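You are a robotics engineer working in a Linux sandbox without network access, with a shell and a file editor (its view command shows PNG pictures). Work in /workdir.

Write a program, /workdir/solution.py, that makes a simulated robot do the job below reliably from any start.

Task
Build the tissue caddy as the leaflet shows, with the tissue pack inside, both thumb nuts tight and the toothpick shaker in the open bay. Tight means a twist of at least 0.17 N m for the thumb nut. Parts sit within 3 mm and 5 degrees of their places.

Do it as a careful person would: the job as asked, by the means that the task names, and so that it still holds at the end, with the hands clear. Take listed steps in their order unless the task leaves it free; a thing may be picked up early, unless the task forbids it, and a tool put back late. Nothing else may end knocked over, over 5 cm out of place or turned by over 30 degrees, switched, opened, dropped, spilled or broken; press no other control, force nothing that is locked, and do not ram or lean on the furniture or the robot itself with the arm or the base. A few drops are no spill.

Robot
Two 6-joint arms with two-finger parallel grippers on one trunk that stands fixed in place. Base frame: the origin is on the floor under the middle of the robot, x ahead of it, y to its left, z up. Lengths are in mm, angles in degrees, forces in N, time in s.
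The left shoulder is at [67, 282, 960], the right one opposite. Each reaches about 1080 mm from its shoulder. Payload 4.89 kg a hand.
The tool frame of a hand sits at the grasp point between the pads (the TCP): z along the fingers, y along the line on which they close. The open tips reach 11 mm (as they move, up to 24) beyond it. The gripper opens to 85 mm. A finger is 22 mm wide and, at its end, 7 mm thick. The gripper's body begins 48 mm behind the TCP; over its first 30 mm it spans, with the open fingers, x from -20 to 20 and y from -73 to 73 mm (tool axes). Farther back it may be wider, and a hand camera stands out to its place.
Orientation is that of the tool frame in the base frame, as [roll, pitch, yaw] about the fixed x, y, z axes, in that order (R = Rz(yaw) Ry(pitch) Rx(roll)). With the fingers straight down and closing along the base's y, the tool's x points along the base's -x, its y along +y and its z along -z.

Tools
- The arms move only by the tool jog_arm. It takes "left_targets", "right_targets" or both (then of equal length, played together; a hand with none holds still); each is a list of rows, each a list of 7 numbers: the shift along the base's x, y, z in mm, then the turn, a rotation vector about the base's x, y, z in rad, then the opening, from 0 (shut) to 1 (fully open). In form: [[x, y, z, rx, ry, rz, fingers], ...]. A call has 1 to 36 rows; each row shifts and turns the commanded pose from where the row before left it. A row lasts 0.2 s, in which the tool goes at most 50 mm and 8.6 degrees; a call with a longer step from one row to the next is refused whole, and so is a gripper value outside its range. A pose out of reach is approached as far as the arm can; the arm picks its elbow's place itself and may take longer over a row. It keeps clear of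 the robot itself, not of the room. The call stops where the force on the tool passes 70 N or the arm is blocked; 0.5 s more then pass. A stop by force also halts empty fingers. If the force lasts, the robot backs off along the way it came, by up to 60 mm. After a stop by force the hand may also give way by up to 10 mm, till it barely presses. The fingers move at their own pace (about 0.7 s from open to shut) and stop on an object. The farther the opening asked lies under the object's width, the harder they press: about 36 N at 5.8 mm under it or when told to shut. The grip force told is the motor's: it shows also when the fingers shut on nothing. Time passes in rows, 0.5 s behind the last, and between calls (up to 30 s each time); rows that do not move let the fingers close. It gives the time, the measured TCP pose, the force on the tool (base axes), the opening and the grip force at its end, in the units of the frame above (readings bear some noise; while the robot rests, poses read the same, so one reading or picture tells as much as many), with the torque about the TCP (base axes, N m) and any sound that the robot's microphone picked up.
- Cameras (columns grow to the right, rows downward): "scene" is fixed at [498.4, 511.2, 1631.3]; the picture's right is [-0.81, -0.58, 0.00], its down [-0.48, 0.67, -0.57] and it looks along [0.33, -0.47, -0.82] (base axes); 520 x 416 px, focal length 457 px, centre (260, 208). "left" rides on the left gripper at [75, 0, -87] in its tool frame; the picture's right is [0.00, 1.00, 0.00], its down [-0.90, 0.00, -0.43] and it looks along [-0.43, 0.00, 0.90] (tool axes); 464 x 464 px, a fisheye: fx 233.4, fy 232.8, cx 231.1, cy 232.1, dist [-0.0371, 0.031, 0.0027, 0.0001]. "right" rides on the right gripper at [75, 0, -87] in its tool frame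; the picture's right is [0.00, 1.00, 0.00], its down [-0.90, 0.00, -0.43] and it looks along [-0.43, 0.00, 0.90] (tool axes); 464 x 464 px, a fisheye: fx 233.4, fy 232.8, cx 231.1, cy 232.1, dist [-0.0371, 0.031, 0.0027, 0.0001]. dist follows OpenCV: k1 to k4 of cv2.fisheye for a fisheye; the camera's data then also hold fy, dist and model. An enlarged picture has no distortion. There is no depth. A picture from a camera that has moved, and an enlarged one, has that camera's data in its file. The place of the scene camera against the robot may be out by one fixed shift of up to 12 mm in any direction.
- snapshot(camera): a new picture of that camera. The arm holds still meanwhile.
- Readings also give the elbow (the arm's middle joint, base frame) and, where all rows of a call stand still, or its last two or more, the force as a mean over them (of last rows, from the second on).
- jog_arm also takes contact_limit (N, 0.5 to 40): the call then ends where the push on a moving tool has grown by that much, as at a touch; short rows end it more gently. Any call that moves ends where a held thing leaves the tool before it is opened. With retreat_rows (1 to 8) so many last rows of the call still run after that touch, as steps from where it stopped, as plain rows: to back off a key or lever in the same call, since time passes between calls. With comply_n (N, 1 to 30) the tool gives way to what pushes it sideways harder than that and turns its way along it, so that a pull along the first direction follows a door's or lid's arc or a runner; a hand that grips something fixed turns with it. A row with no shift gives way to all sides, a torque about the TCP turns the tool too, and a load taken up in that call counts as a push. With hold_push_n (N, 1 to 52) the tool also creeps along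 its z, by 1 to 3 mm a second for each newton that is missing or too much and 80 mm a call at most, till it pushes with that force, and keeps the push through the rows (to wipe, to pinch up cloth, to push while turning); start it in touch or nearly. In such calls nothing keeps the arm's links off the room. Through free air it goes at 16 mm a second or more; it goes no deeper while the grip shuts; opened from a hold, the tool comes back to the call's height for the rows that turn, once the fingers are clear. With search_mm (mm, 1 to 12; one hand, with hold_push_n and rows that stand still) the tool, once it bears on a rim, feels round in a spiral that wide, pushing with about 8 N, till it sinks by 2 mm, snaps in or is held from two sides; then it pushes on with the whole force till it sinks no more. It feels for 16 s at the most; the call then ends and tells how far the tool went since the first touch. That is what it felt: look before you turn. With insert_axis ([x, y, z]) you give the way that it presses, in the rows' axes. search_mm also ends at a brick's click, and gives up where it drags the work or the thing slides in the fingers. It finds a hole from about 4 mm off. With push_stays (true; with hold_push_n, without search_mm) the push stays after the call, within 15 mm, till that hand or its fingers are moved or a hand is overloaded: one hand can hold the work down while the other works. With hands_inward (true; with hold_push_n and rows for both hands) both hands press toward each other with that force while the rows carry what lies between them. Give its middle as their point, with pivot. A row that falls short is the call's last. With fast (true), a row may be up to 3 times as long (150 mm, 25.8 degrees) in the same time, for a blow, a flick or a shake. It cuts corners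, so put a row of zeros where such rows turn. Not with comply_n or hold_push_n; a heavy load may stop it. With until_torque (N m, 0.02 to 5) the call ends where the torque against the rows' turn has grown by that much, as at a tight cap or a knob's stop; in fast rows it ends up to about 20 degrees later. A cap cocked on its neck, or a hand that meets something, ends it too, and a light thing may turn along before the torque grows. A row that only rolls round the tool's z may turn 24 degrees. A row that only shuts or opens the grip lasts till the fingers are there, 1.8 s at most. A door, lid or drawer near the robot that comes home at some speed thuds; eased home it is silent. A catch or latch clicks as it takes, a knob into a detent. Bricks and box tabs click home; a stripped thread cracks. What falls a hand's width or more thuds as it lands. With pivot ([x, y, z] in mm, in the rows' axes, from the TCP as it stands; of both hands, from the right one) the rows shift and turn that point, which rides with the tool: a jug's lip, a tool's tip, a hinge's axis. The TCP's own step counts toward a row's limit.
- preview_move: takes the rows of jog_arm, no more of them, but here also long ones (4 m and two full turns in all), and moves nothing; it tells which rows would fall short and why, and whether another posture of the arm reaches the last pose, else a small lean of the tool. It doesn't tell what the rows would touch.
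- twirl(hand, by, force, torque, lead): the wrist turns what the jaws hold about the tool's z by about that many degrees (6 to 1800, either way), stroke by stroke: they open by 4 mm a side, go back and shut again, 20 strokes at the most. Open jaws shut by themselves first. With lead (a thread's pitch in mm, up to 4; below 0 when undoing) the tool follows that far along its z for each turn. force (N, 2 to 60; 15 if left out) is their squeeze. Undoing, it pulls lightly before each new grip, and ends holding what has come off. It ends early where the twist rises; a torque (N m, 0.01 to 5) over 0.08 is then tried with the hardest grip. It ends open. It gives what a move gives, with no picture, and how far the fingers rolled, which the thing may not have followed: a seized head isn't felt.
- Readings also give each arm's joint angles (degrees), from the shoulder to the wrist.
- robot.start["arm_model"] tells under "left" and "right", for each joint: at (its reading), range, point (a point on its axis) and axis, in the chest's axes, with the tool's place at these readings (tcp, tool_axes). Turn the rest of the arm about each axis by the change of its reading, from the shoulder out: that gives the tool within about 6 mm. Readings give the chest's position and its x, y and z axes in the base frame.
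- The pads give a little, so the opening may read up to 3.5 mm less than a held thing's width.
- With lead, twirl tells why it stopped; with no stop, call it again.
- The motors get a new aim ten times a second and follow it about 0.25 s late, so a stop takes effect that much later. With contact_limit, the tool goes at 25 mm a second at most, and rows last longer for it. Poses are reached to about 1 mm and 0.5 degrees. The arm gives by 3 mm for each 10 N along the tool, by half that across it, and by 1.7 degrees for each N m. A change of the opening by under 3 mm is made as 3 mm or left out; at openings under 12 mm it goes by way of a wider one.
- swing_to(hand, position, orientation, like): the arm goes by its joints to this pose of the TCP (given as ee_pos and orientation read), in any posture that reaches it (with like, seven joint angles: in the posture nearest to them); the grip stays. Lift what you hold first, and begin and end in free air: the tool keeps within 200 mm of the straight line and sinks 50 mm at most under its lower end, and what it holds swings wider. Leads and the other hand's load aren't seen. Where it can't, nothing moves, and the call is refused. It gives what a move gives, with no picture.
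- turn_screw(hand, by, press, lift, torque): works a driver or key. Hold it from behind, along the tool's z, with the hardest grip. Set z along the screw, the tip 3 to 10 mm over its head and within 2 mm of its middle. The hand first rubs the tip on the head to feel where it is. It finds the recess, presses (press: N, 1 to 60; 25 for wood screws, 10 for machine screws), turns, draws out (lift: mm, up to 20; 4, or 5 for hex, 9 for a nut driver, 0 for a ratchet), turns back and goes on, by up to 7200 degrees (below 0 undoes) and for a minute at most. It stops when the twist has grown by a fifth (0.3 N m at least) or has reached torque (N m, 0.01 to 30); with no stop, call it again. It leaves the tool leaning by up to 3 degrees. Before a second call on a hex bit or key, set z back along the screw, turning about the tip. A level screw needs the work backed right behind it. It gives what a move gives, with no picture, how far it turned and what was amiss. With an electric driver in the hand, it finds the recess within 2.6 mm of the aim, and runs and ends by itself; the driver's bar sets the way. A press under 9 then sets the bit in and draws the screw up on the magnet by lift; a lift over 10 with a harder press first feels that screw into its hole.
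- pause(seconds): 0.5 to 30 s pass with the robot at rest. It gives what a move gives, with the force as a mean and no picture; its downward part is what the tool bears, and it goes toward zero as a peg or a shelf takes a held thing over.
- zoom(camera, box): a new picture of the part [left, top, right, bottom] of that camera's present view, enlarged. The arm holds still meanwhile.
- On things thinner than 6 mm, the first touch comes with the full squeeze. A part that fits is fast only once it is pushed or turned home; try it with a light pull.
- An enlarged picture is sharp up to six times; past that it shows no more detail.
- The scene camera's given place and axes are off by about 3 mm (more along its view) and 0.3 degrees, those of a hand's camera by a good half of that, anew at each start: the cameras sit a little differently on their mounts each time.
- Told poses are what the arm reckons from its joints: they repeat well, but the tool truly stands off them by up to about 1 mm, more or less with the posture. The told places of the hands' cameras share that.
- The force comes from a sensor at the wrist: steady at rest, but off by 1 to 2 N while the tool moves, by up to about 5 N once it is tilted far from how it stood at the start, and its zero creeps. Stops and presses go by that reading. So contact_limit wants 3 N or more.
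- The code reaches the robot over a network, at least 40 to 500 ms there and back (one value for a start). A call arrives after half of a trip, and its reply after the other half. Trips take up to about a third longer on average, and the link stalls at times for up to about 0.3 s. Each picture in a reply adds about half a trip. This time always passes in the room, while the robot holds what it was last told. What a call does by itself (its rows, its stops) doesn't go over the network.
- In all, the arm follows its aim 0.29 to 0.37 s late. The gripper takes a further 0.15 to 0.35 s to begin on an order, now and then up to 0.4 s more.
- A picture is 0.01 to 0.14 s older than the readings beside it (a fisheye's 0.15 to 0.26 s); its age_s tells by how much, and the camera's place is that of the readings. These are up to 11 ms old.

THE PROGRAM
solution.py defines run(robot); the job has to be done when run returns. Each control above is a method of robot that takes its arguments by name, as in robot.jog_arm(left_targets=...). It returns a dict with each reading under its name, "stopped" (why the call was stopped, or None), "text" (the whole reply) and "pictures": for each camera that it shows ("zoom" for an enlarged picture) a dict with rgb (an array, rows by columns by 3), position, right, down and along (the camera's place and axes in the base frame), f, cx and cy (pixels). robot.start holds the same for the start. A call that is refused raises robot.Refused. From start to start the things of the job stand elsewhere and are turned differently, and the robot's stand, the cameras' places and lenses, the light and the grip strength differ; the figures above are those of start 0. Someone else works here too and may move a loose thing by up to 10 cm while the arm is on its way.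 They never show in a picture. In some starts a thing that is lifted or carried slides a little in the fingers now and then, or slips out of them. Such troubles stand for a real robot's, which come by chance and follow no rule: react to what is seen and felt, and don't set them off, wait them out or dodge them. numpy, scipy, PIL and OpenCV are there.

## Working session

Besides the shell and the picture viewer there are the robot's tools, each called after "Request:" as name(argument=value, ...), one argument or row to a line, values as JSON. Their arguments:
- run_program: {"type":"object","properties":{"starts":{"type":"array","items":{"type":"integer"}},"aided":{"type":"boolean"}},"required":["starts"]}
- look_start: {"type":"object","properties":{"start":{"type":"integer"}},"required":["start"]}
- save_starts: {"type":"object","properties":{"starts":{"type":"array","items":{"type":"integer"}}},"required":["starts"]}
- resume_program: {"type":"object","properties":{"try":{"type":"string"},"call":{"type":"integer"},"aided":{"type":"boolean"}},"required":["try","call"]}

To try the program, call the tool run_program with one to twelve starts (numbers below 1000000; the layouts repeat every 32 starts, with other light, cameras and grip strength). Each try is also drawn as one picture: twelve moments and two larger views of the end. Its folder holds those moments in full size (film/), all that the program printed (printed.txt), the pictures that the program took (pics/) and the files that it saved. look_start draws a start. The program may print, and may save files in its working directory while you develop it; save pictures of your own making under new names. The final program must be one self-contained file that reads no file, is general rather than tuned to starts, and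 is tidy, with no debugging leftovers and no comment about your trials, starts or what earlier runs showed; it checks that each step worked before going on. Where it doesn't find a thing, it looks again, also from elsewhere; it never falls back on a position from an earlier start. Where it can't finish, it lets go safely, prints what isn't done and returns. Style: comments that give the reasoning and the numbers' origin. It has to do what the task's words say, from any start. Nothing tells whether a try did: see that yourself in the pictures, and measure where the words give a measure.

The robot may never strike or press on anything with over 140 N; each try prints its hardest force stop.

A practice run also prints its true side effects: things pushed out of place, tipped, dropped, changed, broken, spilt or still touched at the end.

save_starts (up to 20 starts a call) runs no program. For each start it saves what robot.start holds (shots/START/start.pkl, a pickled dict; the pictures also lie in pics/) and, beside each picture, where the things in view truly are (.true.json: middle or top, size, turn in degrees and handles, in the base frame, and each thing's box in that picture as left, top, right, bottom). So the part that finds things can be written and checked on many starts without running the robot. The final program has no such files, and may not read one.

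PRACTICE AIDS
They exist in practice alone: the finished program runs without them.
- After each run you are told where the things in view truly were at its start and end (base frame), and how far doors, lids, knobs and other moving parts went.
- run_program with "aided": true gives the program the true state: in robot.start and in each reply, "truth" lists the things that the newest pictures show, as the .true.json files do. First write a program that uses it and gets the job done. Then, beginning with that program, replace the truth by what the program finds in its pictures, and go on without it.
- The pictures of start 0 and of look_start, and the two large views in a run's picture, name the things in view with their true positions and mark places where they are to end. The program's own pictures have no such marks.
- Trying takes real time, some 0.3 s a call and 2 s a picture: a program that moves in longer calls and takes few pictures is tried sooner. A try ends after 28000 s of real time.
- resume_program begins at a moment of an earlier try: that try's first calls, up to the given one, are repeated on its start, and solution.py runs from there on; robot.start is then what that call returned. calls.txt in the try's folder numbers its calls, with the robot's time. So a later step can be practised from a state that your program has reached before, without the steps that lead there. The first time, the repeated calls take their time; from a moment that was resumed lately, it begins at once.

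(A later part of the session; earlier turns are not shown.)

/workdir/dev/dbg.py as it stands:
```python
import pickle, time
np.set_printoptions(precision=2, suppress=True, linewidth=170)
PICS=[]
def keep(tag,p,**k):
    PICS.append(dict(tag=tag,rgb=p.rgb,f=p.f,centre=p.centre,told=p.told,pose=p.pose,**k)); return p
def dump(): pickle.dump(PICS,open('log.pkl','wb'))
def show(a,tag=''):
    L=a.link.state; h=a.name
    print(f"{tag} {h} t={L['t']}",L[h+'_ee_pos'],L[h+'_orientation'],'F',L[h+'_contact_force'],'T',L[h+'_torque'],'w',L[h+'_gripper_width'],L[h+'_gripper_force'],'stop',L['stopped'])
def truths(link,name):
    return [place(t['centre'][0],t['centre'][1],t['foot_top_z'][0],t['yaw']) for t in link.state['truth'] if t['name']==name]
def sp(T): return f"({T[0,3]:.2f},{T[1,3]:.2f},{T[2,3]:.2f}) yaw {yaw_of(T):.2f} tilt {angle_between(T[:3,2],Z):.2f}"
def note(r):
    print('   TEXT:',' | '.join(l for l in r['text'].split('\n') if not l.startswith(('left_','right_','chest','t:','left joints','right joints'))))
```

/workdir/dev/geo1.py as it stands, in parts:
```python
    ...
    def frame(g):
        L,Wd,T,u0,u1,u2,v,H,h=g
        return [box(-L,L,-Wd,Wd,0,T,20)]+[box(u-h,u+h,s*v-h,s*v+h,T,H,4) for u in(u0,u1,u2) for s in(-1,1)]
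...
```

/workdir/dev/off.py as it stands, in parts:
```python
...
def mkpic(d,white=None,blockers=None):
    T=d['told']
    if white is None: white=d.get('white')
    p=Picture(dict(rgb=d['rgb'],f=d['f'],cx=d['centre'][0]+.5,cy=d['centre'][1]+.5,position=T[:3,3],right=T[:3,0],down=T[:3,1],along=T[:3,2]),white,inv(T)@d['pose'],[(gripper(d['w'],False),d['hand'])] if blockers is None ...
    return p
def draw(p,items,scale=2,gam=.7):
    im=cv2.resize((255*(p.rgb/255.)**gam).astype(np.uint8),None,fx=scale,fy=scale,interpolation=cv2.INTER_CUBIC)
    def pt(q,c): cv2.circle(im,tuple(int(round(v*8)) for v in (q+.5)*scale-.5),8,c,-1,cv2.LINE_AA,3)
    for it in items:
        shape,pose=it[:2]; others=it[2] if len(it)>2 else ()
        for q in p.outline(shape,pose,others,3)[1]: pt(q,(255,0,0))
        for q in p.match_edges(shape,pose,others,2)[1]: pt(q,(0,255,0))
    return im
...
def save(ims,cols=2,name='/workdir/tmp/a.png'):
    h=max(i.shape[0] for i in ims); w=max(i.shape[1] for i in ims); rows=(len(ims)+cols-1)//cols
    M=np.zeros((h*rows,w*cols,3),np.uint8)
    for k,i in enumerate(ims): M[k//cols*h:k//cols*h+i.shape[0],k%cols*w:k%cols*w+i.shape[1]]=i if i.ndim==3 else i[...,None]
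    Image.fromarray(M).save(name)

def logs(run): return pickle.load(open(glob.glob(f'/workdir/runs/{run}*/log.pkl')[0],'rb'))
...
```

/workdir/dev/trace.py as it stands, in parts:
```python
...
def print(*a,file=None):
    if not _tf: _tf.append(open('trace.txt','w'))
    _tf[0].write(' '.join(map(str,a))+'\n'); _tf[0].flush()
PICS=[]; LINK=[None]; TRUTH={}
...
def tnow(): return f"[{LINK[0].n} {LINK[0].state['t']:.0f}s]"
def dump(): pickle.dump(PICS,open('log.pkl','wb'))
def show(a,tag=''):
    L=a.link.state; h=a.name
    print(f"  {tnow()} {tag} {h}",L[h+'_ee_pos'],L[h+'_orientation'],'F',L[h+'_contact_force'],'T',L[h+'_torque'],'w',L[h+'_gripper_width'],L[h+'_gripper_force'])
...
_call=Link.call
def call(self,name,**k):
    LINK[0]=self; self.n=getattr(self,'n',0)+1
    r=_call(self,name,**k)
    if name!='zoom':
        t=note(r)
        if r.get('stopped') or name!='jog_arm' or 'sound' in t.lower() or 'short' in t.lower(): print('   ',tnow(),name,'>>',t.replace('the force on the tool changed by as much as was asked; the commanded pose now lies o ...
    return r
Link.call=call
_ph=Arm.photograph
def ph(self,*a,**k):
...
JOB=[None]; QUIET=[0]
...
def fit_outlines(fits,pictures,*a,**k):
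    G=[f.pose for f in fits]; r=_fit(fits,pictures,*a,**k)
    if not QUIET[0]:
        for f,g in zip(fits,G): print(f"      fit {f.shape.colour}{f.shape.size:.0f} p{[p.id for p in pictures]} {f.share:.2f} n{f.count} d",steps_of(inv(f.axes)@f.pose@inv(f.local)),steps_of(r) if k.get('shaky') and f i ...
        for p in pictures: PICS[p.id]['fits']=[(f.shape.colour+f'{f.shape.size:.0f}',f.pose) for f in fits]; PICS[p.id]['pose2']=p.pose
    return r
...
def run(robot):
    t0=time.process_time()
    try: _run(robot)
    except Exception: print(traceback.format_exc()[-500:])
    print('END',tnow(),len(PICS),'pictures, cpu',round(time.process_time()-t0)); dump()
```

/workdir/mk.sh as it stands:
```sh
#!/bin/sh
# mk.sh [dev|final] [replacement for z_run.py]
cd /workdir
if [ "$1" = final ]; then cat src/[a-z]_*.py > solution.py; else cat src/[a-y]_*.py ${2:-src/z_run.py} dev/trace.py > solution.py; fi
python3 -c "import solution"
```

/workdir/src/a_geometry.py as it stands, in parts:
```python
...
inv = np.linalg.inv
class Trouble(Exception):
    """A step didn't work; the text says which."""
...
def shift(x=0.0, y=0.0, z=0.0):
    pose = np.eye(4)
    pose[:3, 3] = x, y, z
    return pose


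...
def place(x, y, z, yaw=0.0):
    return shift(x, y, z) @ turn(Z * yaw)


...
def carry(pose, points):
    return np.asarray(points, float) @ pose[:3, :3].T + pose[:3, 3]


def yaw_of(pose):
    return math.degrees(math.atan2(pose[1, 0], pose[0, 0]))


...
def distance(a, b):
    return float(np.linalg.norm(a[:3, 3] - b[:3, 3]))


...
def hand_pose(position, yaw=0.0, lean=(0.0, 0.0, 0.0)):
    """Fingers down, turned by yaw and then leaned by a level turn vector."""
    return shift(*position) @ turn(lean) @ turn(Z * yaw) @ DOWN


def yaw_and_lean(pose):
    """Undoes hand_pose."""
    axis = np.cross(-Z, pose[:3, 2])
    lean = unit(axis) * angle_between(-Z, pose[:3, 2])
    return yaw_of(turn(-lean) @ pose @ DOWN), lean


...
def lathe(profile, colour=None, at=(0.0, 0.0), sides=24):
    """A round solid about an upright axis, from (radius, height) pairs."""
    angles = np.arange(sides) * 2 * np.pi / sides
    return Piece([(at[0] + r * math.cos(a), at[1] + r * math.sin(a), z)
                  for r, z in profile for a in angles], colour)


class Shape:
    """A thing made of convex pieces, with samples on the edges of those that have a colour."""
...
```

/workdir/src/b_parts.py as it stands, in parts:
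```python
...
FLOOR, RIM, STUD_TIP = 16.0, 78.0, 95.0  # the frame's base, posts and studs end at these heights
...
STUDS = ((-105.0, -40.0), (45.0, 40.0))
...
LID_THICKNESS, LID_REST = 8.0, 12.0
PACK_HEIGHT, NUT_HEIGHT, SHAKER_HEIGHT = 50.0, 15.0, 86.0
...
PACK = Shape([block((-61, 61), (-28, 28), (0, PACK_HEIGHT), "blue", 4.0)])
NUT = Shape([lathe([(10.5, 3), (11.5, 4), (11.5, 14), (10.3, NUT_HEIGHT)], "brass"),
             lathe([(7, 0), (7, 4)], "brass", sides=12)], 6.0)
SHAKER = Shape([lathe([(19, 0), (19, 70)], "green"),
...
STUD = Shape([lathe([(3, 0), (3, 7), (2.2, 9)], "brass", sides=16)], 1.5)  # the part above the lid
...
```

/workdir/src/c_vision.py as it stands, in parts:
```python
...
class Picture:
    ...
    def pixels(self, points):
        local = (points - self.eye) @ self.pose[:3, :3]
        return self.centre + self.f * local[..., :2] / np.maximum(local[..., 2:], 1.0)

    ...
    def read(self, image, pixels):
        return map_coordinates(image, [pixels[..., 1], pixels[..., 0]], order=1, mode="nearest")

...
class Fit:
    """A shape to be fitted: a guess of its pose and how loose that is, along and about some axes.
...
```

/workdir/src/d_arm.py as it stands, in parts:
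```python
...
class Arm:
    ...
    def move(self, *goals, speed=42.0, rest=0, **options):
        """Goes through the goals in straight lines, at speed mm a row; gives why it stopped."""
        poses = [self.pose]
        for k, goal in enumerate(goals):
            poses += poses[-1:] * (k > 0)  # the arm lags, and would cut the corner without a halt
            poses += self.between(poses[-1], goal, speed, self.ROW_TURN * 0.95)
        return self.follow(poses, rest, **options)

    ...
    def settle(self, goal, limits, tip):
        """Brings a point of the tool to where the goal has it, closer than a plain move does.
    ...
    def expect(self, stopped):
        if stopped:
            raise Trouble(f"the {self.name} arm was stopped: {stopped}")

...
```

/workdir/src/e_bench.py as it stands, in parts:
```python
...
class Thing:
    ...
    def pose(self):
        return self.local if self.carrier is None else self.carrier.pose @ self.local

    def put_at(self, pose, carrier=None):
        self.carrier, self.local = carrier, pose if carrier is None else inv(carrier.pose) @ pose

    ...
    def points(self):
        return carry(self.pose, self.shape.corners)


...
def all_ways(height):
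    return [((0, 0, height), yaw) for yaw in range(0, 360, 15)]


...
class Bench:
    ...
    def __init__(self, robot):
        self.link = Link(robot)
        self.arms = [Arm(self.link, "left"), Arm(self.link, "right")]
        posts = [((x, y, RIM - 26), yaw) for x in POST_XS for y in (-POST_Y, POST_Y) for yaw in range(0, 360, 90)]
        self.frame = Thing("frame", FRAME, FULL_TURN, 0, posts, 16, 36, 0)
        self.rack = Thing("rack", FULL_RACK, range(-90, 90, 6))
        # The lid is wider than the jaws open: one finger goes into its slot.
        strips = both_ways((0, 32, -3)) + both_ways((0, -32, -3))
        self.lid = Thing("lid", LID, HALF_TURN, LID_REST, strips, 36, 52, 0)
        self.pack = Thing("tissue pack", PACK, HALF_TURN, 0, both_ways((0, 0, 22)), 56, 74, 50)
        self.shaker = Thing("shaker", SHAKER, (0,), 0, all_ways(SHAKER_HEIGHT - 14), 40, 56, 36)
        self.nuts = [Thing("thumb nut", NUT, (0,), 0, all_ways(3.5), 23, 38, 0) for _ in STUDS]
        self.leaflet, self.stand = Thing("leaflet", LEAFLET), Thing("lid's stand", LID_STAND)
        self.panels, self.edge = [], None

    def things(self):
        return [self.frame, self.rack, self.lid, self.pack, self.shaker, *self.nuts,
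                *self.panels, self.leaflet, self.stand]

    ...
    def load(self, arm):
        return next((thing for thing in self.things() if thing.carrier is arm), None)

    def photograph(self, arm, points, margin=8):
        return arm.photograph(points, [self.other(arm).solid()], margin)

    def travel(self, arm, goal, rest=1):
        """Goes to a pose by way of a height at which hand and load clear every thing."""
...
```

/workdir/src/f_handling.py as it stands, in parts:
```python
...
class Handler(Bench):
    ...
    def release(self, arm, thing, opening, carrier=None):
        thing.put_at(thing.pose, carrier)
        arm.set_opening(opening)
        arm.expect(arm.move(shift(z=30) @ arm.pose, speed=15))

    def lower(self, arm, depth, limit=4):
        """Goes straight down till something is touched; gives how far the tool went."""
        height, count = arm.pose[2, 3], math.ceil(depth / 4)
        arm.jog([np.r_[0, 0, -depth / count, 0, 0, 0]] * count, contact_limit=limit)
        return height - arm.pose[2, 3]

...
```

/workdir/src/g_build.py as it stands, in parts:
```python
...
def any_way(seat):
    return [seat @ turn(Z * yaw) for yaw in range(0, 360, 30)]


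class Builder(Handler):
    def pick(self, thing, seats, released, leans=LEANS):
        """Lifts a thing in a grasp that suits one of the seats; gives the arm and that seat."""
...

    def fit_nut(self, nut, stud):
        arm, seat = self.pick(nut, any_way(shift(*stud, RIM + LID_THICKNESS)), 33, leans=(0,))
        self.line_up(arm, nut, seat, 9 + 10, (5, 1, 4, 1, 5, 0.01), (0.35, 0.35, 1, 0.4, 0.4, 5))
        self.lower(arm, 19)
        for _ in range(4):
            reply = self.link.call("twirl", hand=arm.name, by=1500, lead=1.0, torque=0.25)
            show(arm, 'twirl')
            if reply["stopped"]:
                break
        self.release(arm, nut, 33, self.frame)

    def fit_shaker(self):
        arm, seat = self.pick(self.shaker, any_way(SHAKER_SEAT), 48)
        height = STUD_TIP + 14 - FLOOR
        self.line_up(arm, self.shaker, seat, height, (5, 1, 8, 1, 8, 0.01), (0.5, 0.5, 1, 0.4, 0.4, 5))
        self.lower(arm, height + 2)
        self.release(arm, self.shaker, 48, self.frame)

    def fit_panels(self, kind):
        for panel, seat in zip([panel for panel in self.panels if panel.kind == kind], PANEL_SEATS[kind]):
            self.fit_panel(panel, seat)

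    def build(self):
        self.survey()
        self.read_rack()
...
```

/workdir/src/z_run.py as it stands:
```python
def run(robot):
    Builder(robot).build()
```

View /workdir/tmp/a.png

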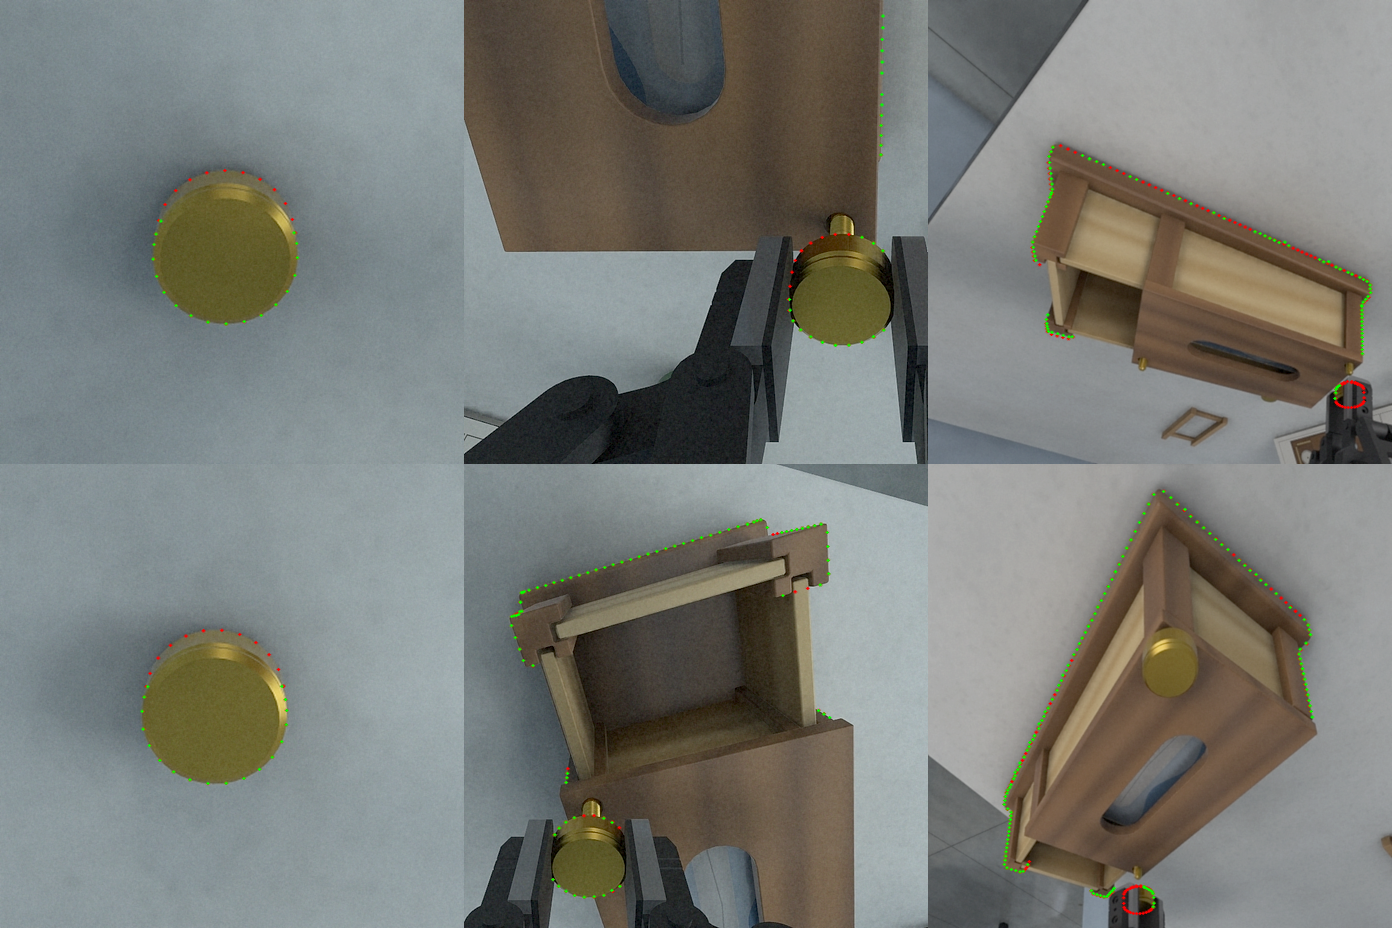

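```bash
cd /workdir && df -h . | tail -1 && du -sh runs && python3 - <<'EOF'
import re
p='src/b_parts.py'; s=open(p).read()
s=s.replace('''NUT = Shape([lathe([(10.5, 3), (11.5, 4), (11.5, 14), (10.3, NUT_HEIGHT)], "brass"),
             lathe([(7, 0), (7, 4)], "brass", sides=12)], 6.0)''','''# A nut's side mirrors its surroundings; only the top keeps the colour of brass.
NUT = Shape([lathe([(11.5, 13), (11.5, 14), (10.3, NUT_HEIGHT)], "brass", sides=40),
             lathe([(10.5, 3), (11.3, 4), (11.3, 13)], sides=16), lathe([(7, 0), (7, 4)], sides=8)])''')
open(p,'w').write(s)
EOF
cat > tmp/t.py <<'EOF'
exec(open('/workdir/dev/off.py').read())
np.set_printoptions(precision=2,suppress=True)
L=logs('017'); ims=[]
for k in (51,54):
    d=L[k]; p=mkpic(d); T=[T for n,T in d['things'] if n=='thumb nut']; T=min(T,key=lambda T:distance(T,d['hand']))
    f=Fit(NUT,place(*T[:2,3],740),(30,30,.3,.01,.01,.01)); fit_outlines([f],[p],[],(24,12,5,2)); print(f.pose[:3,3],f.share,f.count); ims.append(draw(p,[(NUT,f.pose)],1))
for k,st in ((52,0),(55,1)):
    d=L[k]; p=mkpic(d); T=[T for n,T in d['things'] if n=='thumb nut']; T=min(T,key=lambda T:distance(T,d['hand'])); F=d['things'][0][1]
    f=Fit(NUT,T,(5,.3,.5,.01,.01,.01),d['hand']); s=Fit(STUD,F@shift(*STUDS[st],86),(5,5,.3,.01,.01,.01))
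    fit_outlines([f,s],[p],[],(16,8,4,2)); print((inv(d['hand'])@f.pose)[:3,3],f.share,f.count,s.pose[:3,3],s.share,s.count); ims.append(draw(p,[(NUT,f.pose),(STUD,s.pose,[(NUT,f.pose)])],1))
save(ims,4)
EOF
python3 tmp/t.py
```

```text
/dev/vda        252G  1.7G   80G   3% /
271M	runs
[ 667.32 -286.76  740.05] 1.0 27
[ 922.61 -153.13  740.07] 1.0 27
[-0.39  0.27 27.35] 0.3333333333333333 7 [815.9   41.52 825.81] 1.0 14
[ 0.19  0.69 28.02] 0.9375 15 [720.19 -97.89 825.98] 1.0 15
```

View /workdir/tmp/a.png

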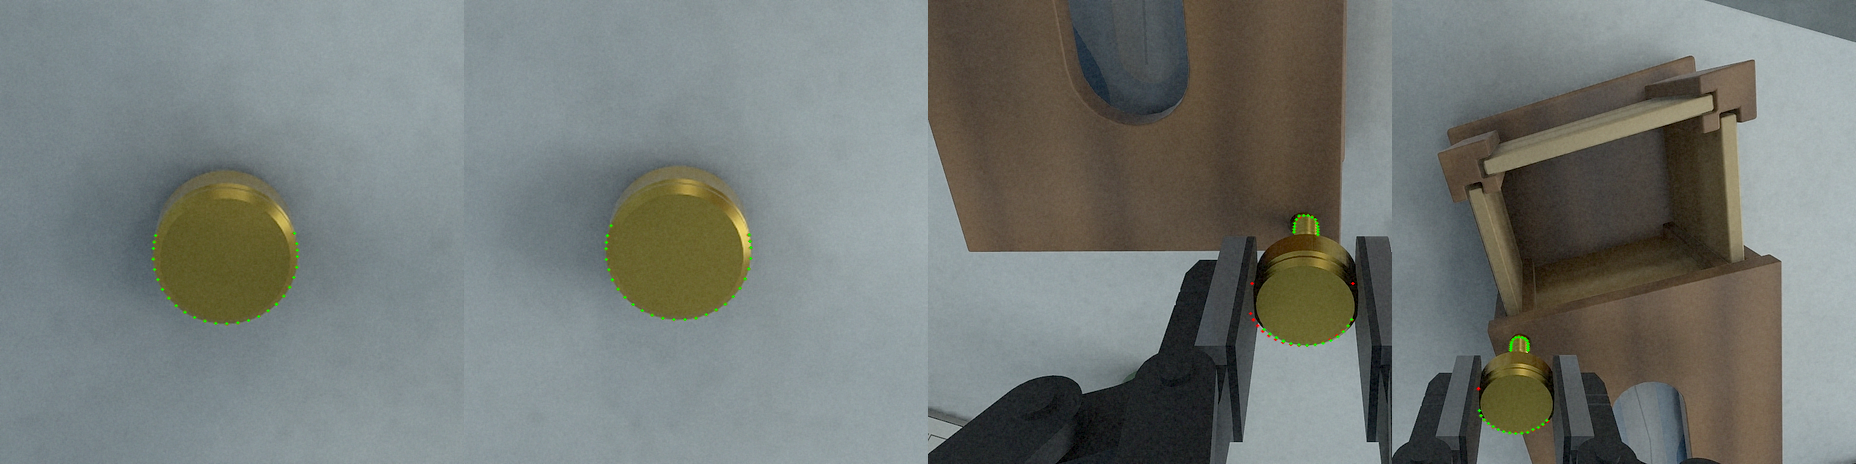

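```bash
cd /workdir && cat > tmp/t.py <<'EOF'
exec(open('/workdir/dev/off.py').read())
np.set_printoptions(precision=2,suppress=True)
L=logs('017'); ims=[]
TOP=Shape([lathe([(10.3, 14.5), (10.3, NUT_HEIGHT)], "brass", sides=40),lathe([(9, 3), (9, 14)], sides=16)])
for S in (NUT,TOP):
  for k,st in ((52,0),(55,1)):
    d=L[k]; p=mkpic(d); T=[T for n,T in d['things'] if n=='thumb nut']; T=min(T,key=lambda T:distance(T,d['hand'])); F=d['things'][0][1]
    f=Fit(S,T,(5,1.5,.3,.01,.01,.01),d['hand']); s=Fit(STUD,F@shift(*STUDS[st],86),(5,5,.3,.01,.01,.01))
    fit_outlines([f,s],[p],[],(16,8,4,2)); print((inv(d['hand'])@T)[:3,3],(inv(d['hand'])@f.pose)[:3,3],f.share,f.count,s.pose[:3,3],s.share,s.count,(f.pose-s.pose)[:3,3]); 
    im=draw(p,[(S,f.pose),(STUD,s.pose,[(S,f.pose)])],3); c=(p.pixels(f.pose[:3,3])*3).astype(int); ims.append(im[max(0,c[1]-220):c[1]+260,max(0,c[0]-220):c[0]+220])
save(ims,4)
EOF
python3 tmp/t.py
```

```text
[ 0.42 -0.2  27.32] [-0.31  1.01 27.33] 0.7619047619047619 16 [815.9   41.52 825.81] 1.0 14 [-0.17  0.29 18.87]
[ 0.3   0.79 28.  ] [ 0.23  0.62 28.01] 0.9375 15 [720.19 -97.89 825.98] 1.0 15 [ 0.47 -0.65 18.81]
[ 0.42 -0.2  27.32] [-0.6   0.87 27.22] 0.9 27 [815.9   41.52 825.81] 0.85 17 [ 0.15  0.3  18.97]
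[ 0.3   0.79 28.  ] [-0.3   0.74 28.  ] 0.9615384615384616 25 [720.19 -97.89 825.98] 0.9 18 [ 0.97 -0.42 18.82]
```

View /workdir/tmp/a.png

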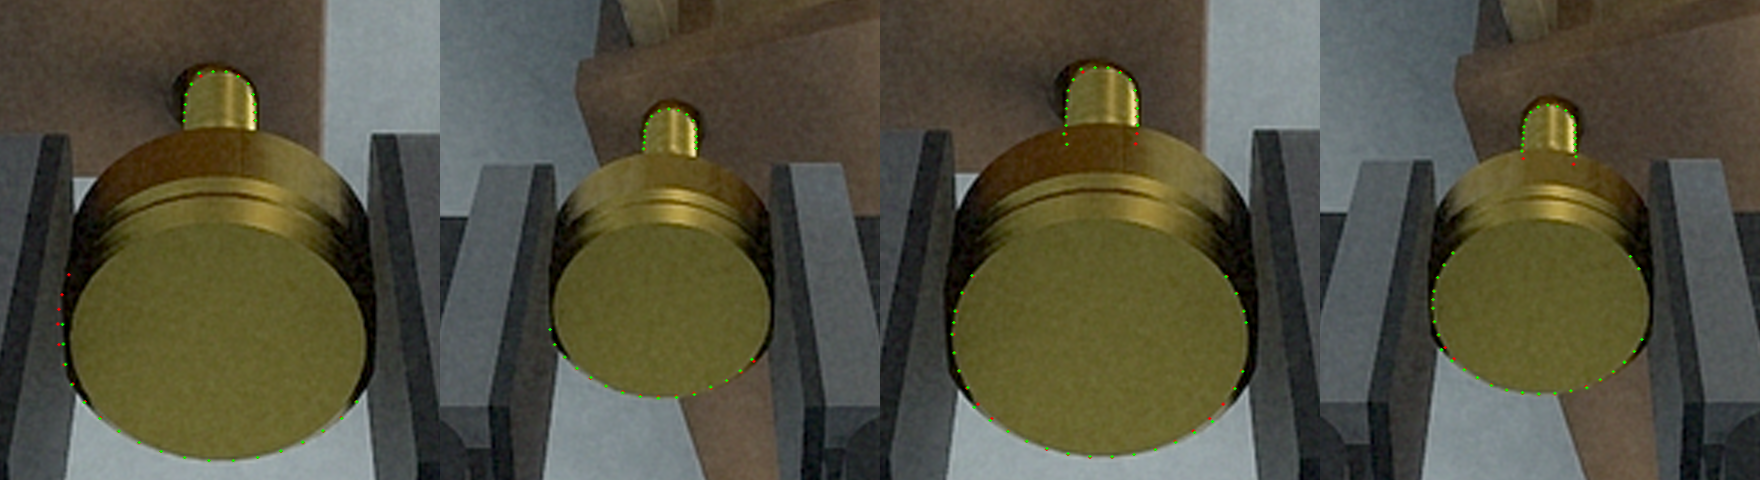

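```bash
cd /workdir && python3 - <<'EOF'
p='src/g_build.py'; s=open(p).read()
a=s.index('    def fit_nut('); b=s.index('    def fit_shaker(')
s=s[:a]+'''    def fit_nut(self, nut, stud):
        arm, seat = self.pick(nut, any_way(shift(*stud, RIM + LID_THICKNESS)), 33, leans=(0,))
        height = STUD_TIP - seat[2, 3] + 14
        self.travel(arm, self.frame.pose @ shift(z=height) @ seat @ inv(nut.local), rest=2)
        tip = Fit(STUD, self.frame.pose @ seat, (8, 8, 0.3, 0.01, 0.01, 0.01))
        held = Fit(NUT, nut.pose, (5, 1.5, 0.3, 0.01, 0.01, 0.01), arm.pose)
        picture = self.photograph(arm, np.r_[nut.points(), carry(tip.pose, STUD.corners)], 20)
        fit_outlines([tip, held], [picture], (), (30, 14, 6, 2))
        if min(tip.share, held.share) < 0.4:
            raise Trouble("the thumb nut and its stud can't be made out")
        nut.put_at(held.pose, arm)
        goal = hand_pose((tip.pose + arm.pose - held.pose)[:3, 3] + Z * (height - 8), yaw_and_lean(arm.pose)[0])
        arm.expect(arm.move(goal, rest=2))
        arm.settle(goal, (0.35, 0.35, 1, 0.4, 0.4, 5), nut.local[:3, 3])
        self.lower(arm, height - 8)
        for _ in range(4):
            reply = self.link.call("twirl", hand=arm.name, by=1500, lead=1.0, torque=0.25)
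            show(arm, 'twirl')
            if reply["stopped"]:
                break
        nut.put_at(self.frame.pose @ seat, self.frame)
        self.release(arm, nut, 33, self.frame)

'''+s[b:]
open(p,'w').write(s)
p='src/e_bench.py'; s=open(p).read()
s=s.replace('all_ways(3.5), 23','all_ways(5.5), 23')
open(p,'w').write(s)
p='dev/trace.py'; s=open(p).read()
s=s.replace('''def dump(): pickle.dump(PICS,open('log.pkl','wb'))''','''REPLIES=[]; REPLAY=[]
def dump(): pickle.dump(PICS,open('log.pkl','wb')); pickle.dump(REPLIES,open('replies.pkl','wb'))''')
s=s.replace('''    r=_call(self,name,**k)
''','''    if REPLAY:
        nm,r=REPLAY.pop(0)
        if nm!=name: raise RuntimeError(f'replay out of step at {self.n}: {name} for {nm}')
        self.state.update(r)
        if not REPLAY: print('---- live ----')
    else: r=_call(self,name,**k)
    REPLIES.append((name,r))
    if name=='zoom' and r.get('truth') and JOB[0]: compare(r['truth'])
''')
s=s.replace('''_ph=Arm.photograph''','''NAMES={'caddy frame':'frame','slotted lid':'lid','toothpick shaker':'shaker','panel stand':'rack'}; SAID={}
def compare(truth):
    for t in truth:
        n=NAMES.get(t['name'],t['name']); c=np.array(t['centre']); mine=[x for x in JOB[0].things() if x.name==n and x.local is not None and n!='leaflet']
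        if not mine: continue
        x=min(mine,key=lambda x:np.linalg.norm(carry(x.pose,x.shape.middle)-c)); d=c-carry(x.pose,x.shape.middle)
        if n=='rack': d[2]=0
        dy=(t['yaw']-yaw_of(x.pose)+45)%90-45 if len(x.yaws)>1 else 0
        if (np.linalg.norm(d)>4.5 or abs(dy)>3 or t.get('tilt',0)>3) and SAID.get(id(x))!=tuple(c):
            SAID[id(x)]=tuple(c); print('      !! truth',n,c,'yaw',t['yaw'],'tilt',t.get('tilt'),'off',d,f'{dy:.0f}')
_ph=Arm.photograph''')
s=s.replace('''    t0=time.process_time()
''','''    t0=time.process_time()
    if robot.start['t']>0:
        import glob
        old=pickle.load(open(glob.glob('/workdir/runs/'+open('/workdir/tmp/resume.txt').read().strip()+'*/replies.pkl')[0],'rb'))
        n=min(range(len(old)),key=lambda k:abs(old[k][1]['t']-robot.start['t']))
        REPLAY.extend(old[1:n+1])
        class R:
            start=old[0][1]
            def __getattr__(s,name,robot=robot): return getattr(robot,name)
        robot=R()
    REPLIES.append(('start',robot.start))
''')
s=s.replace('''    except Exception: print(traceback.format_exc()[-500:])''','''    except Exception: print(traceback.format_exc()[-700:])''')
open(p,'w').write(s)
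EOF
./mk.sh
```

```text
(no output)
```

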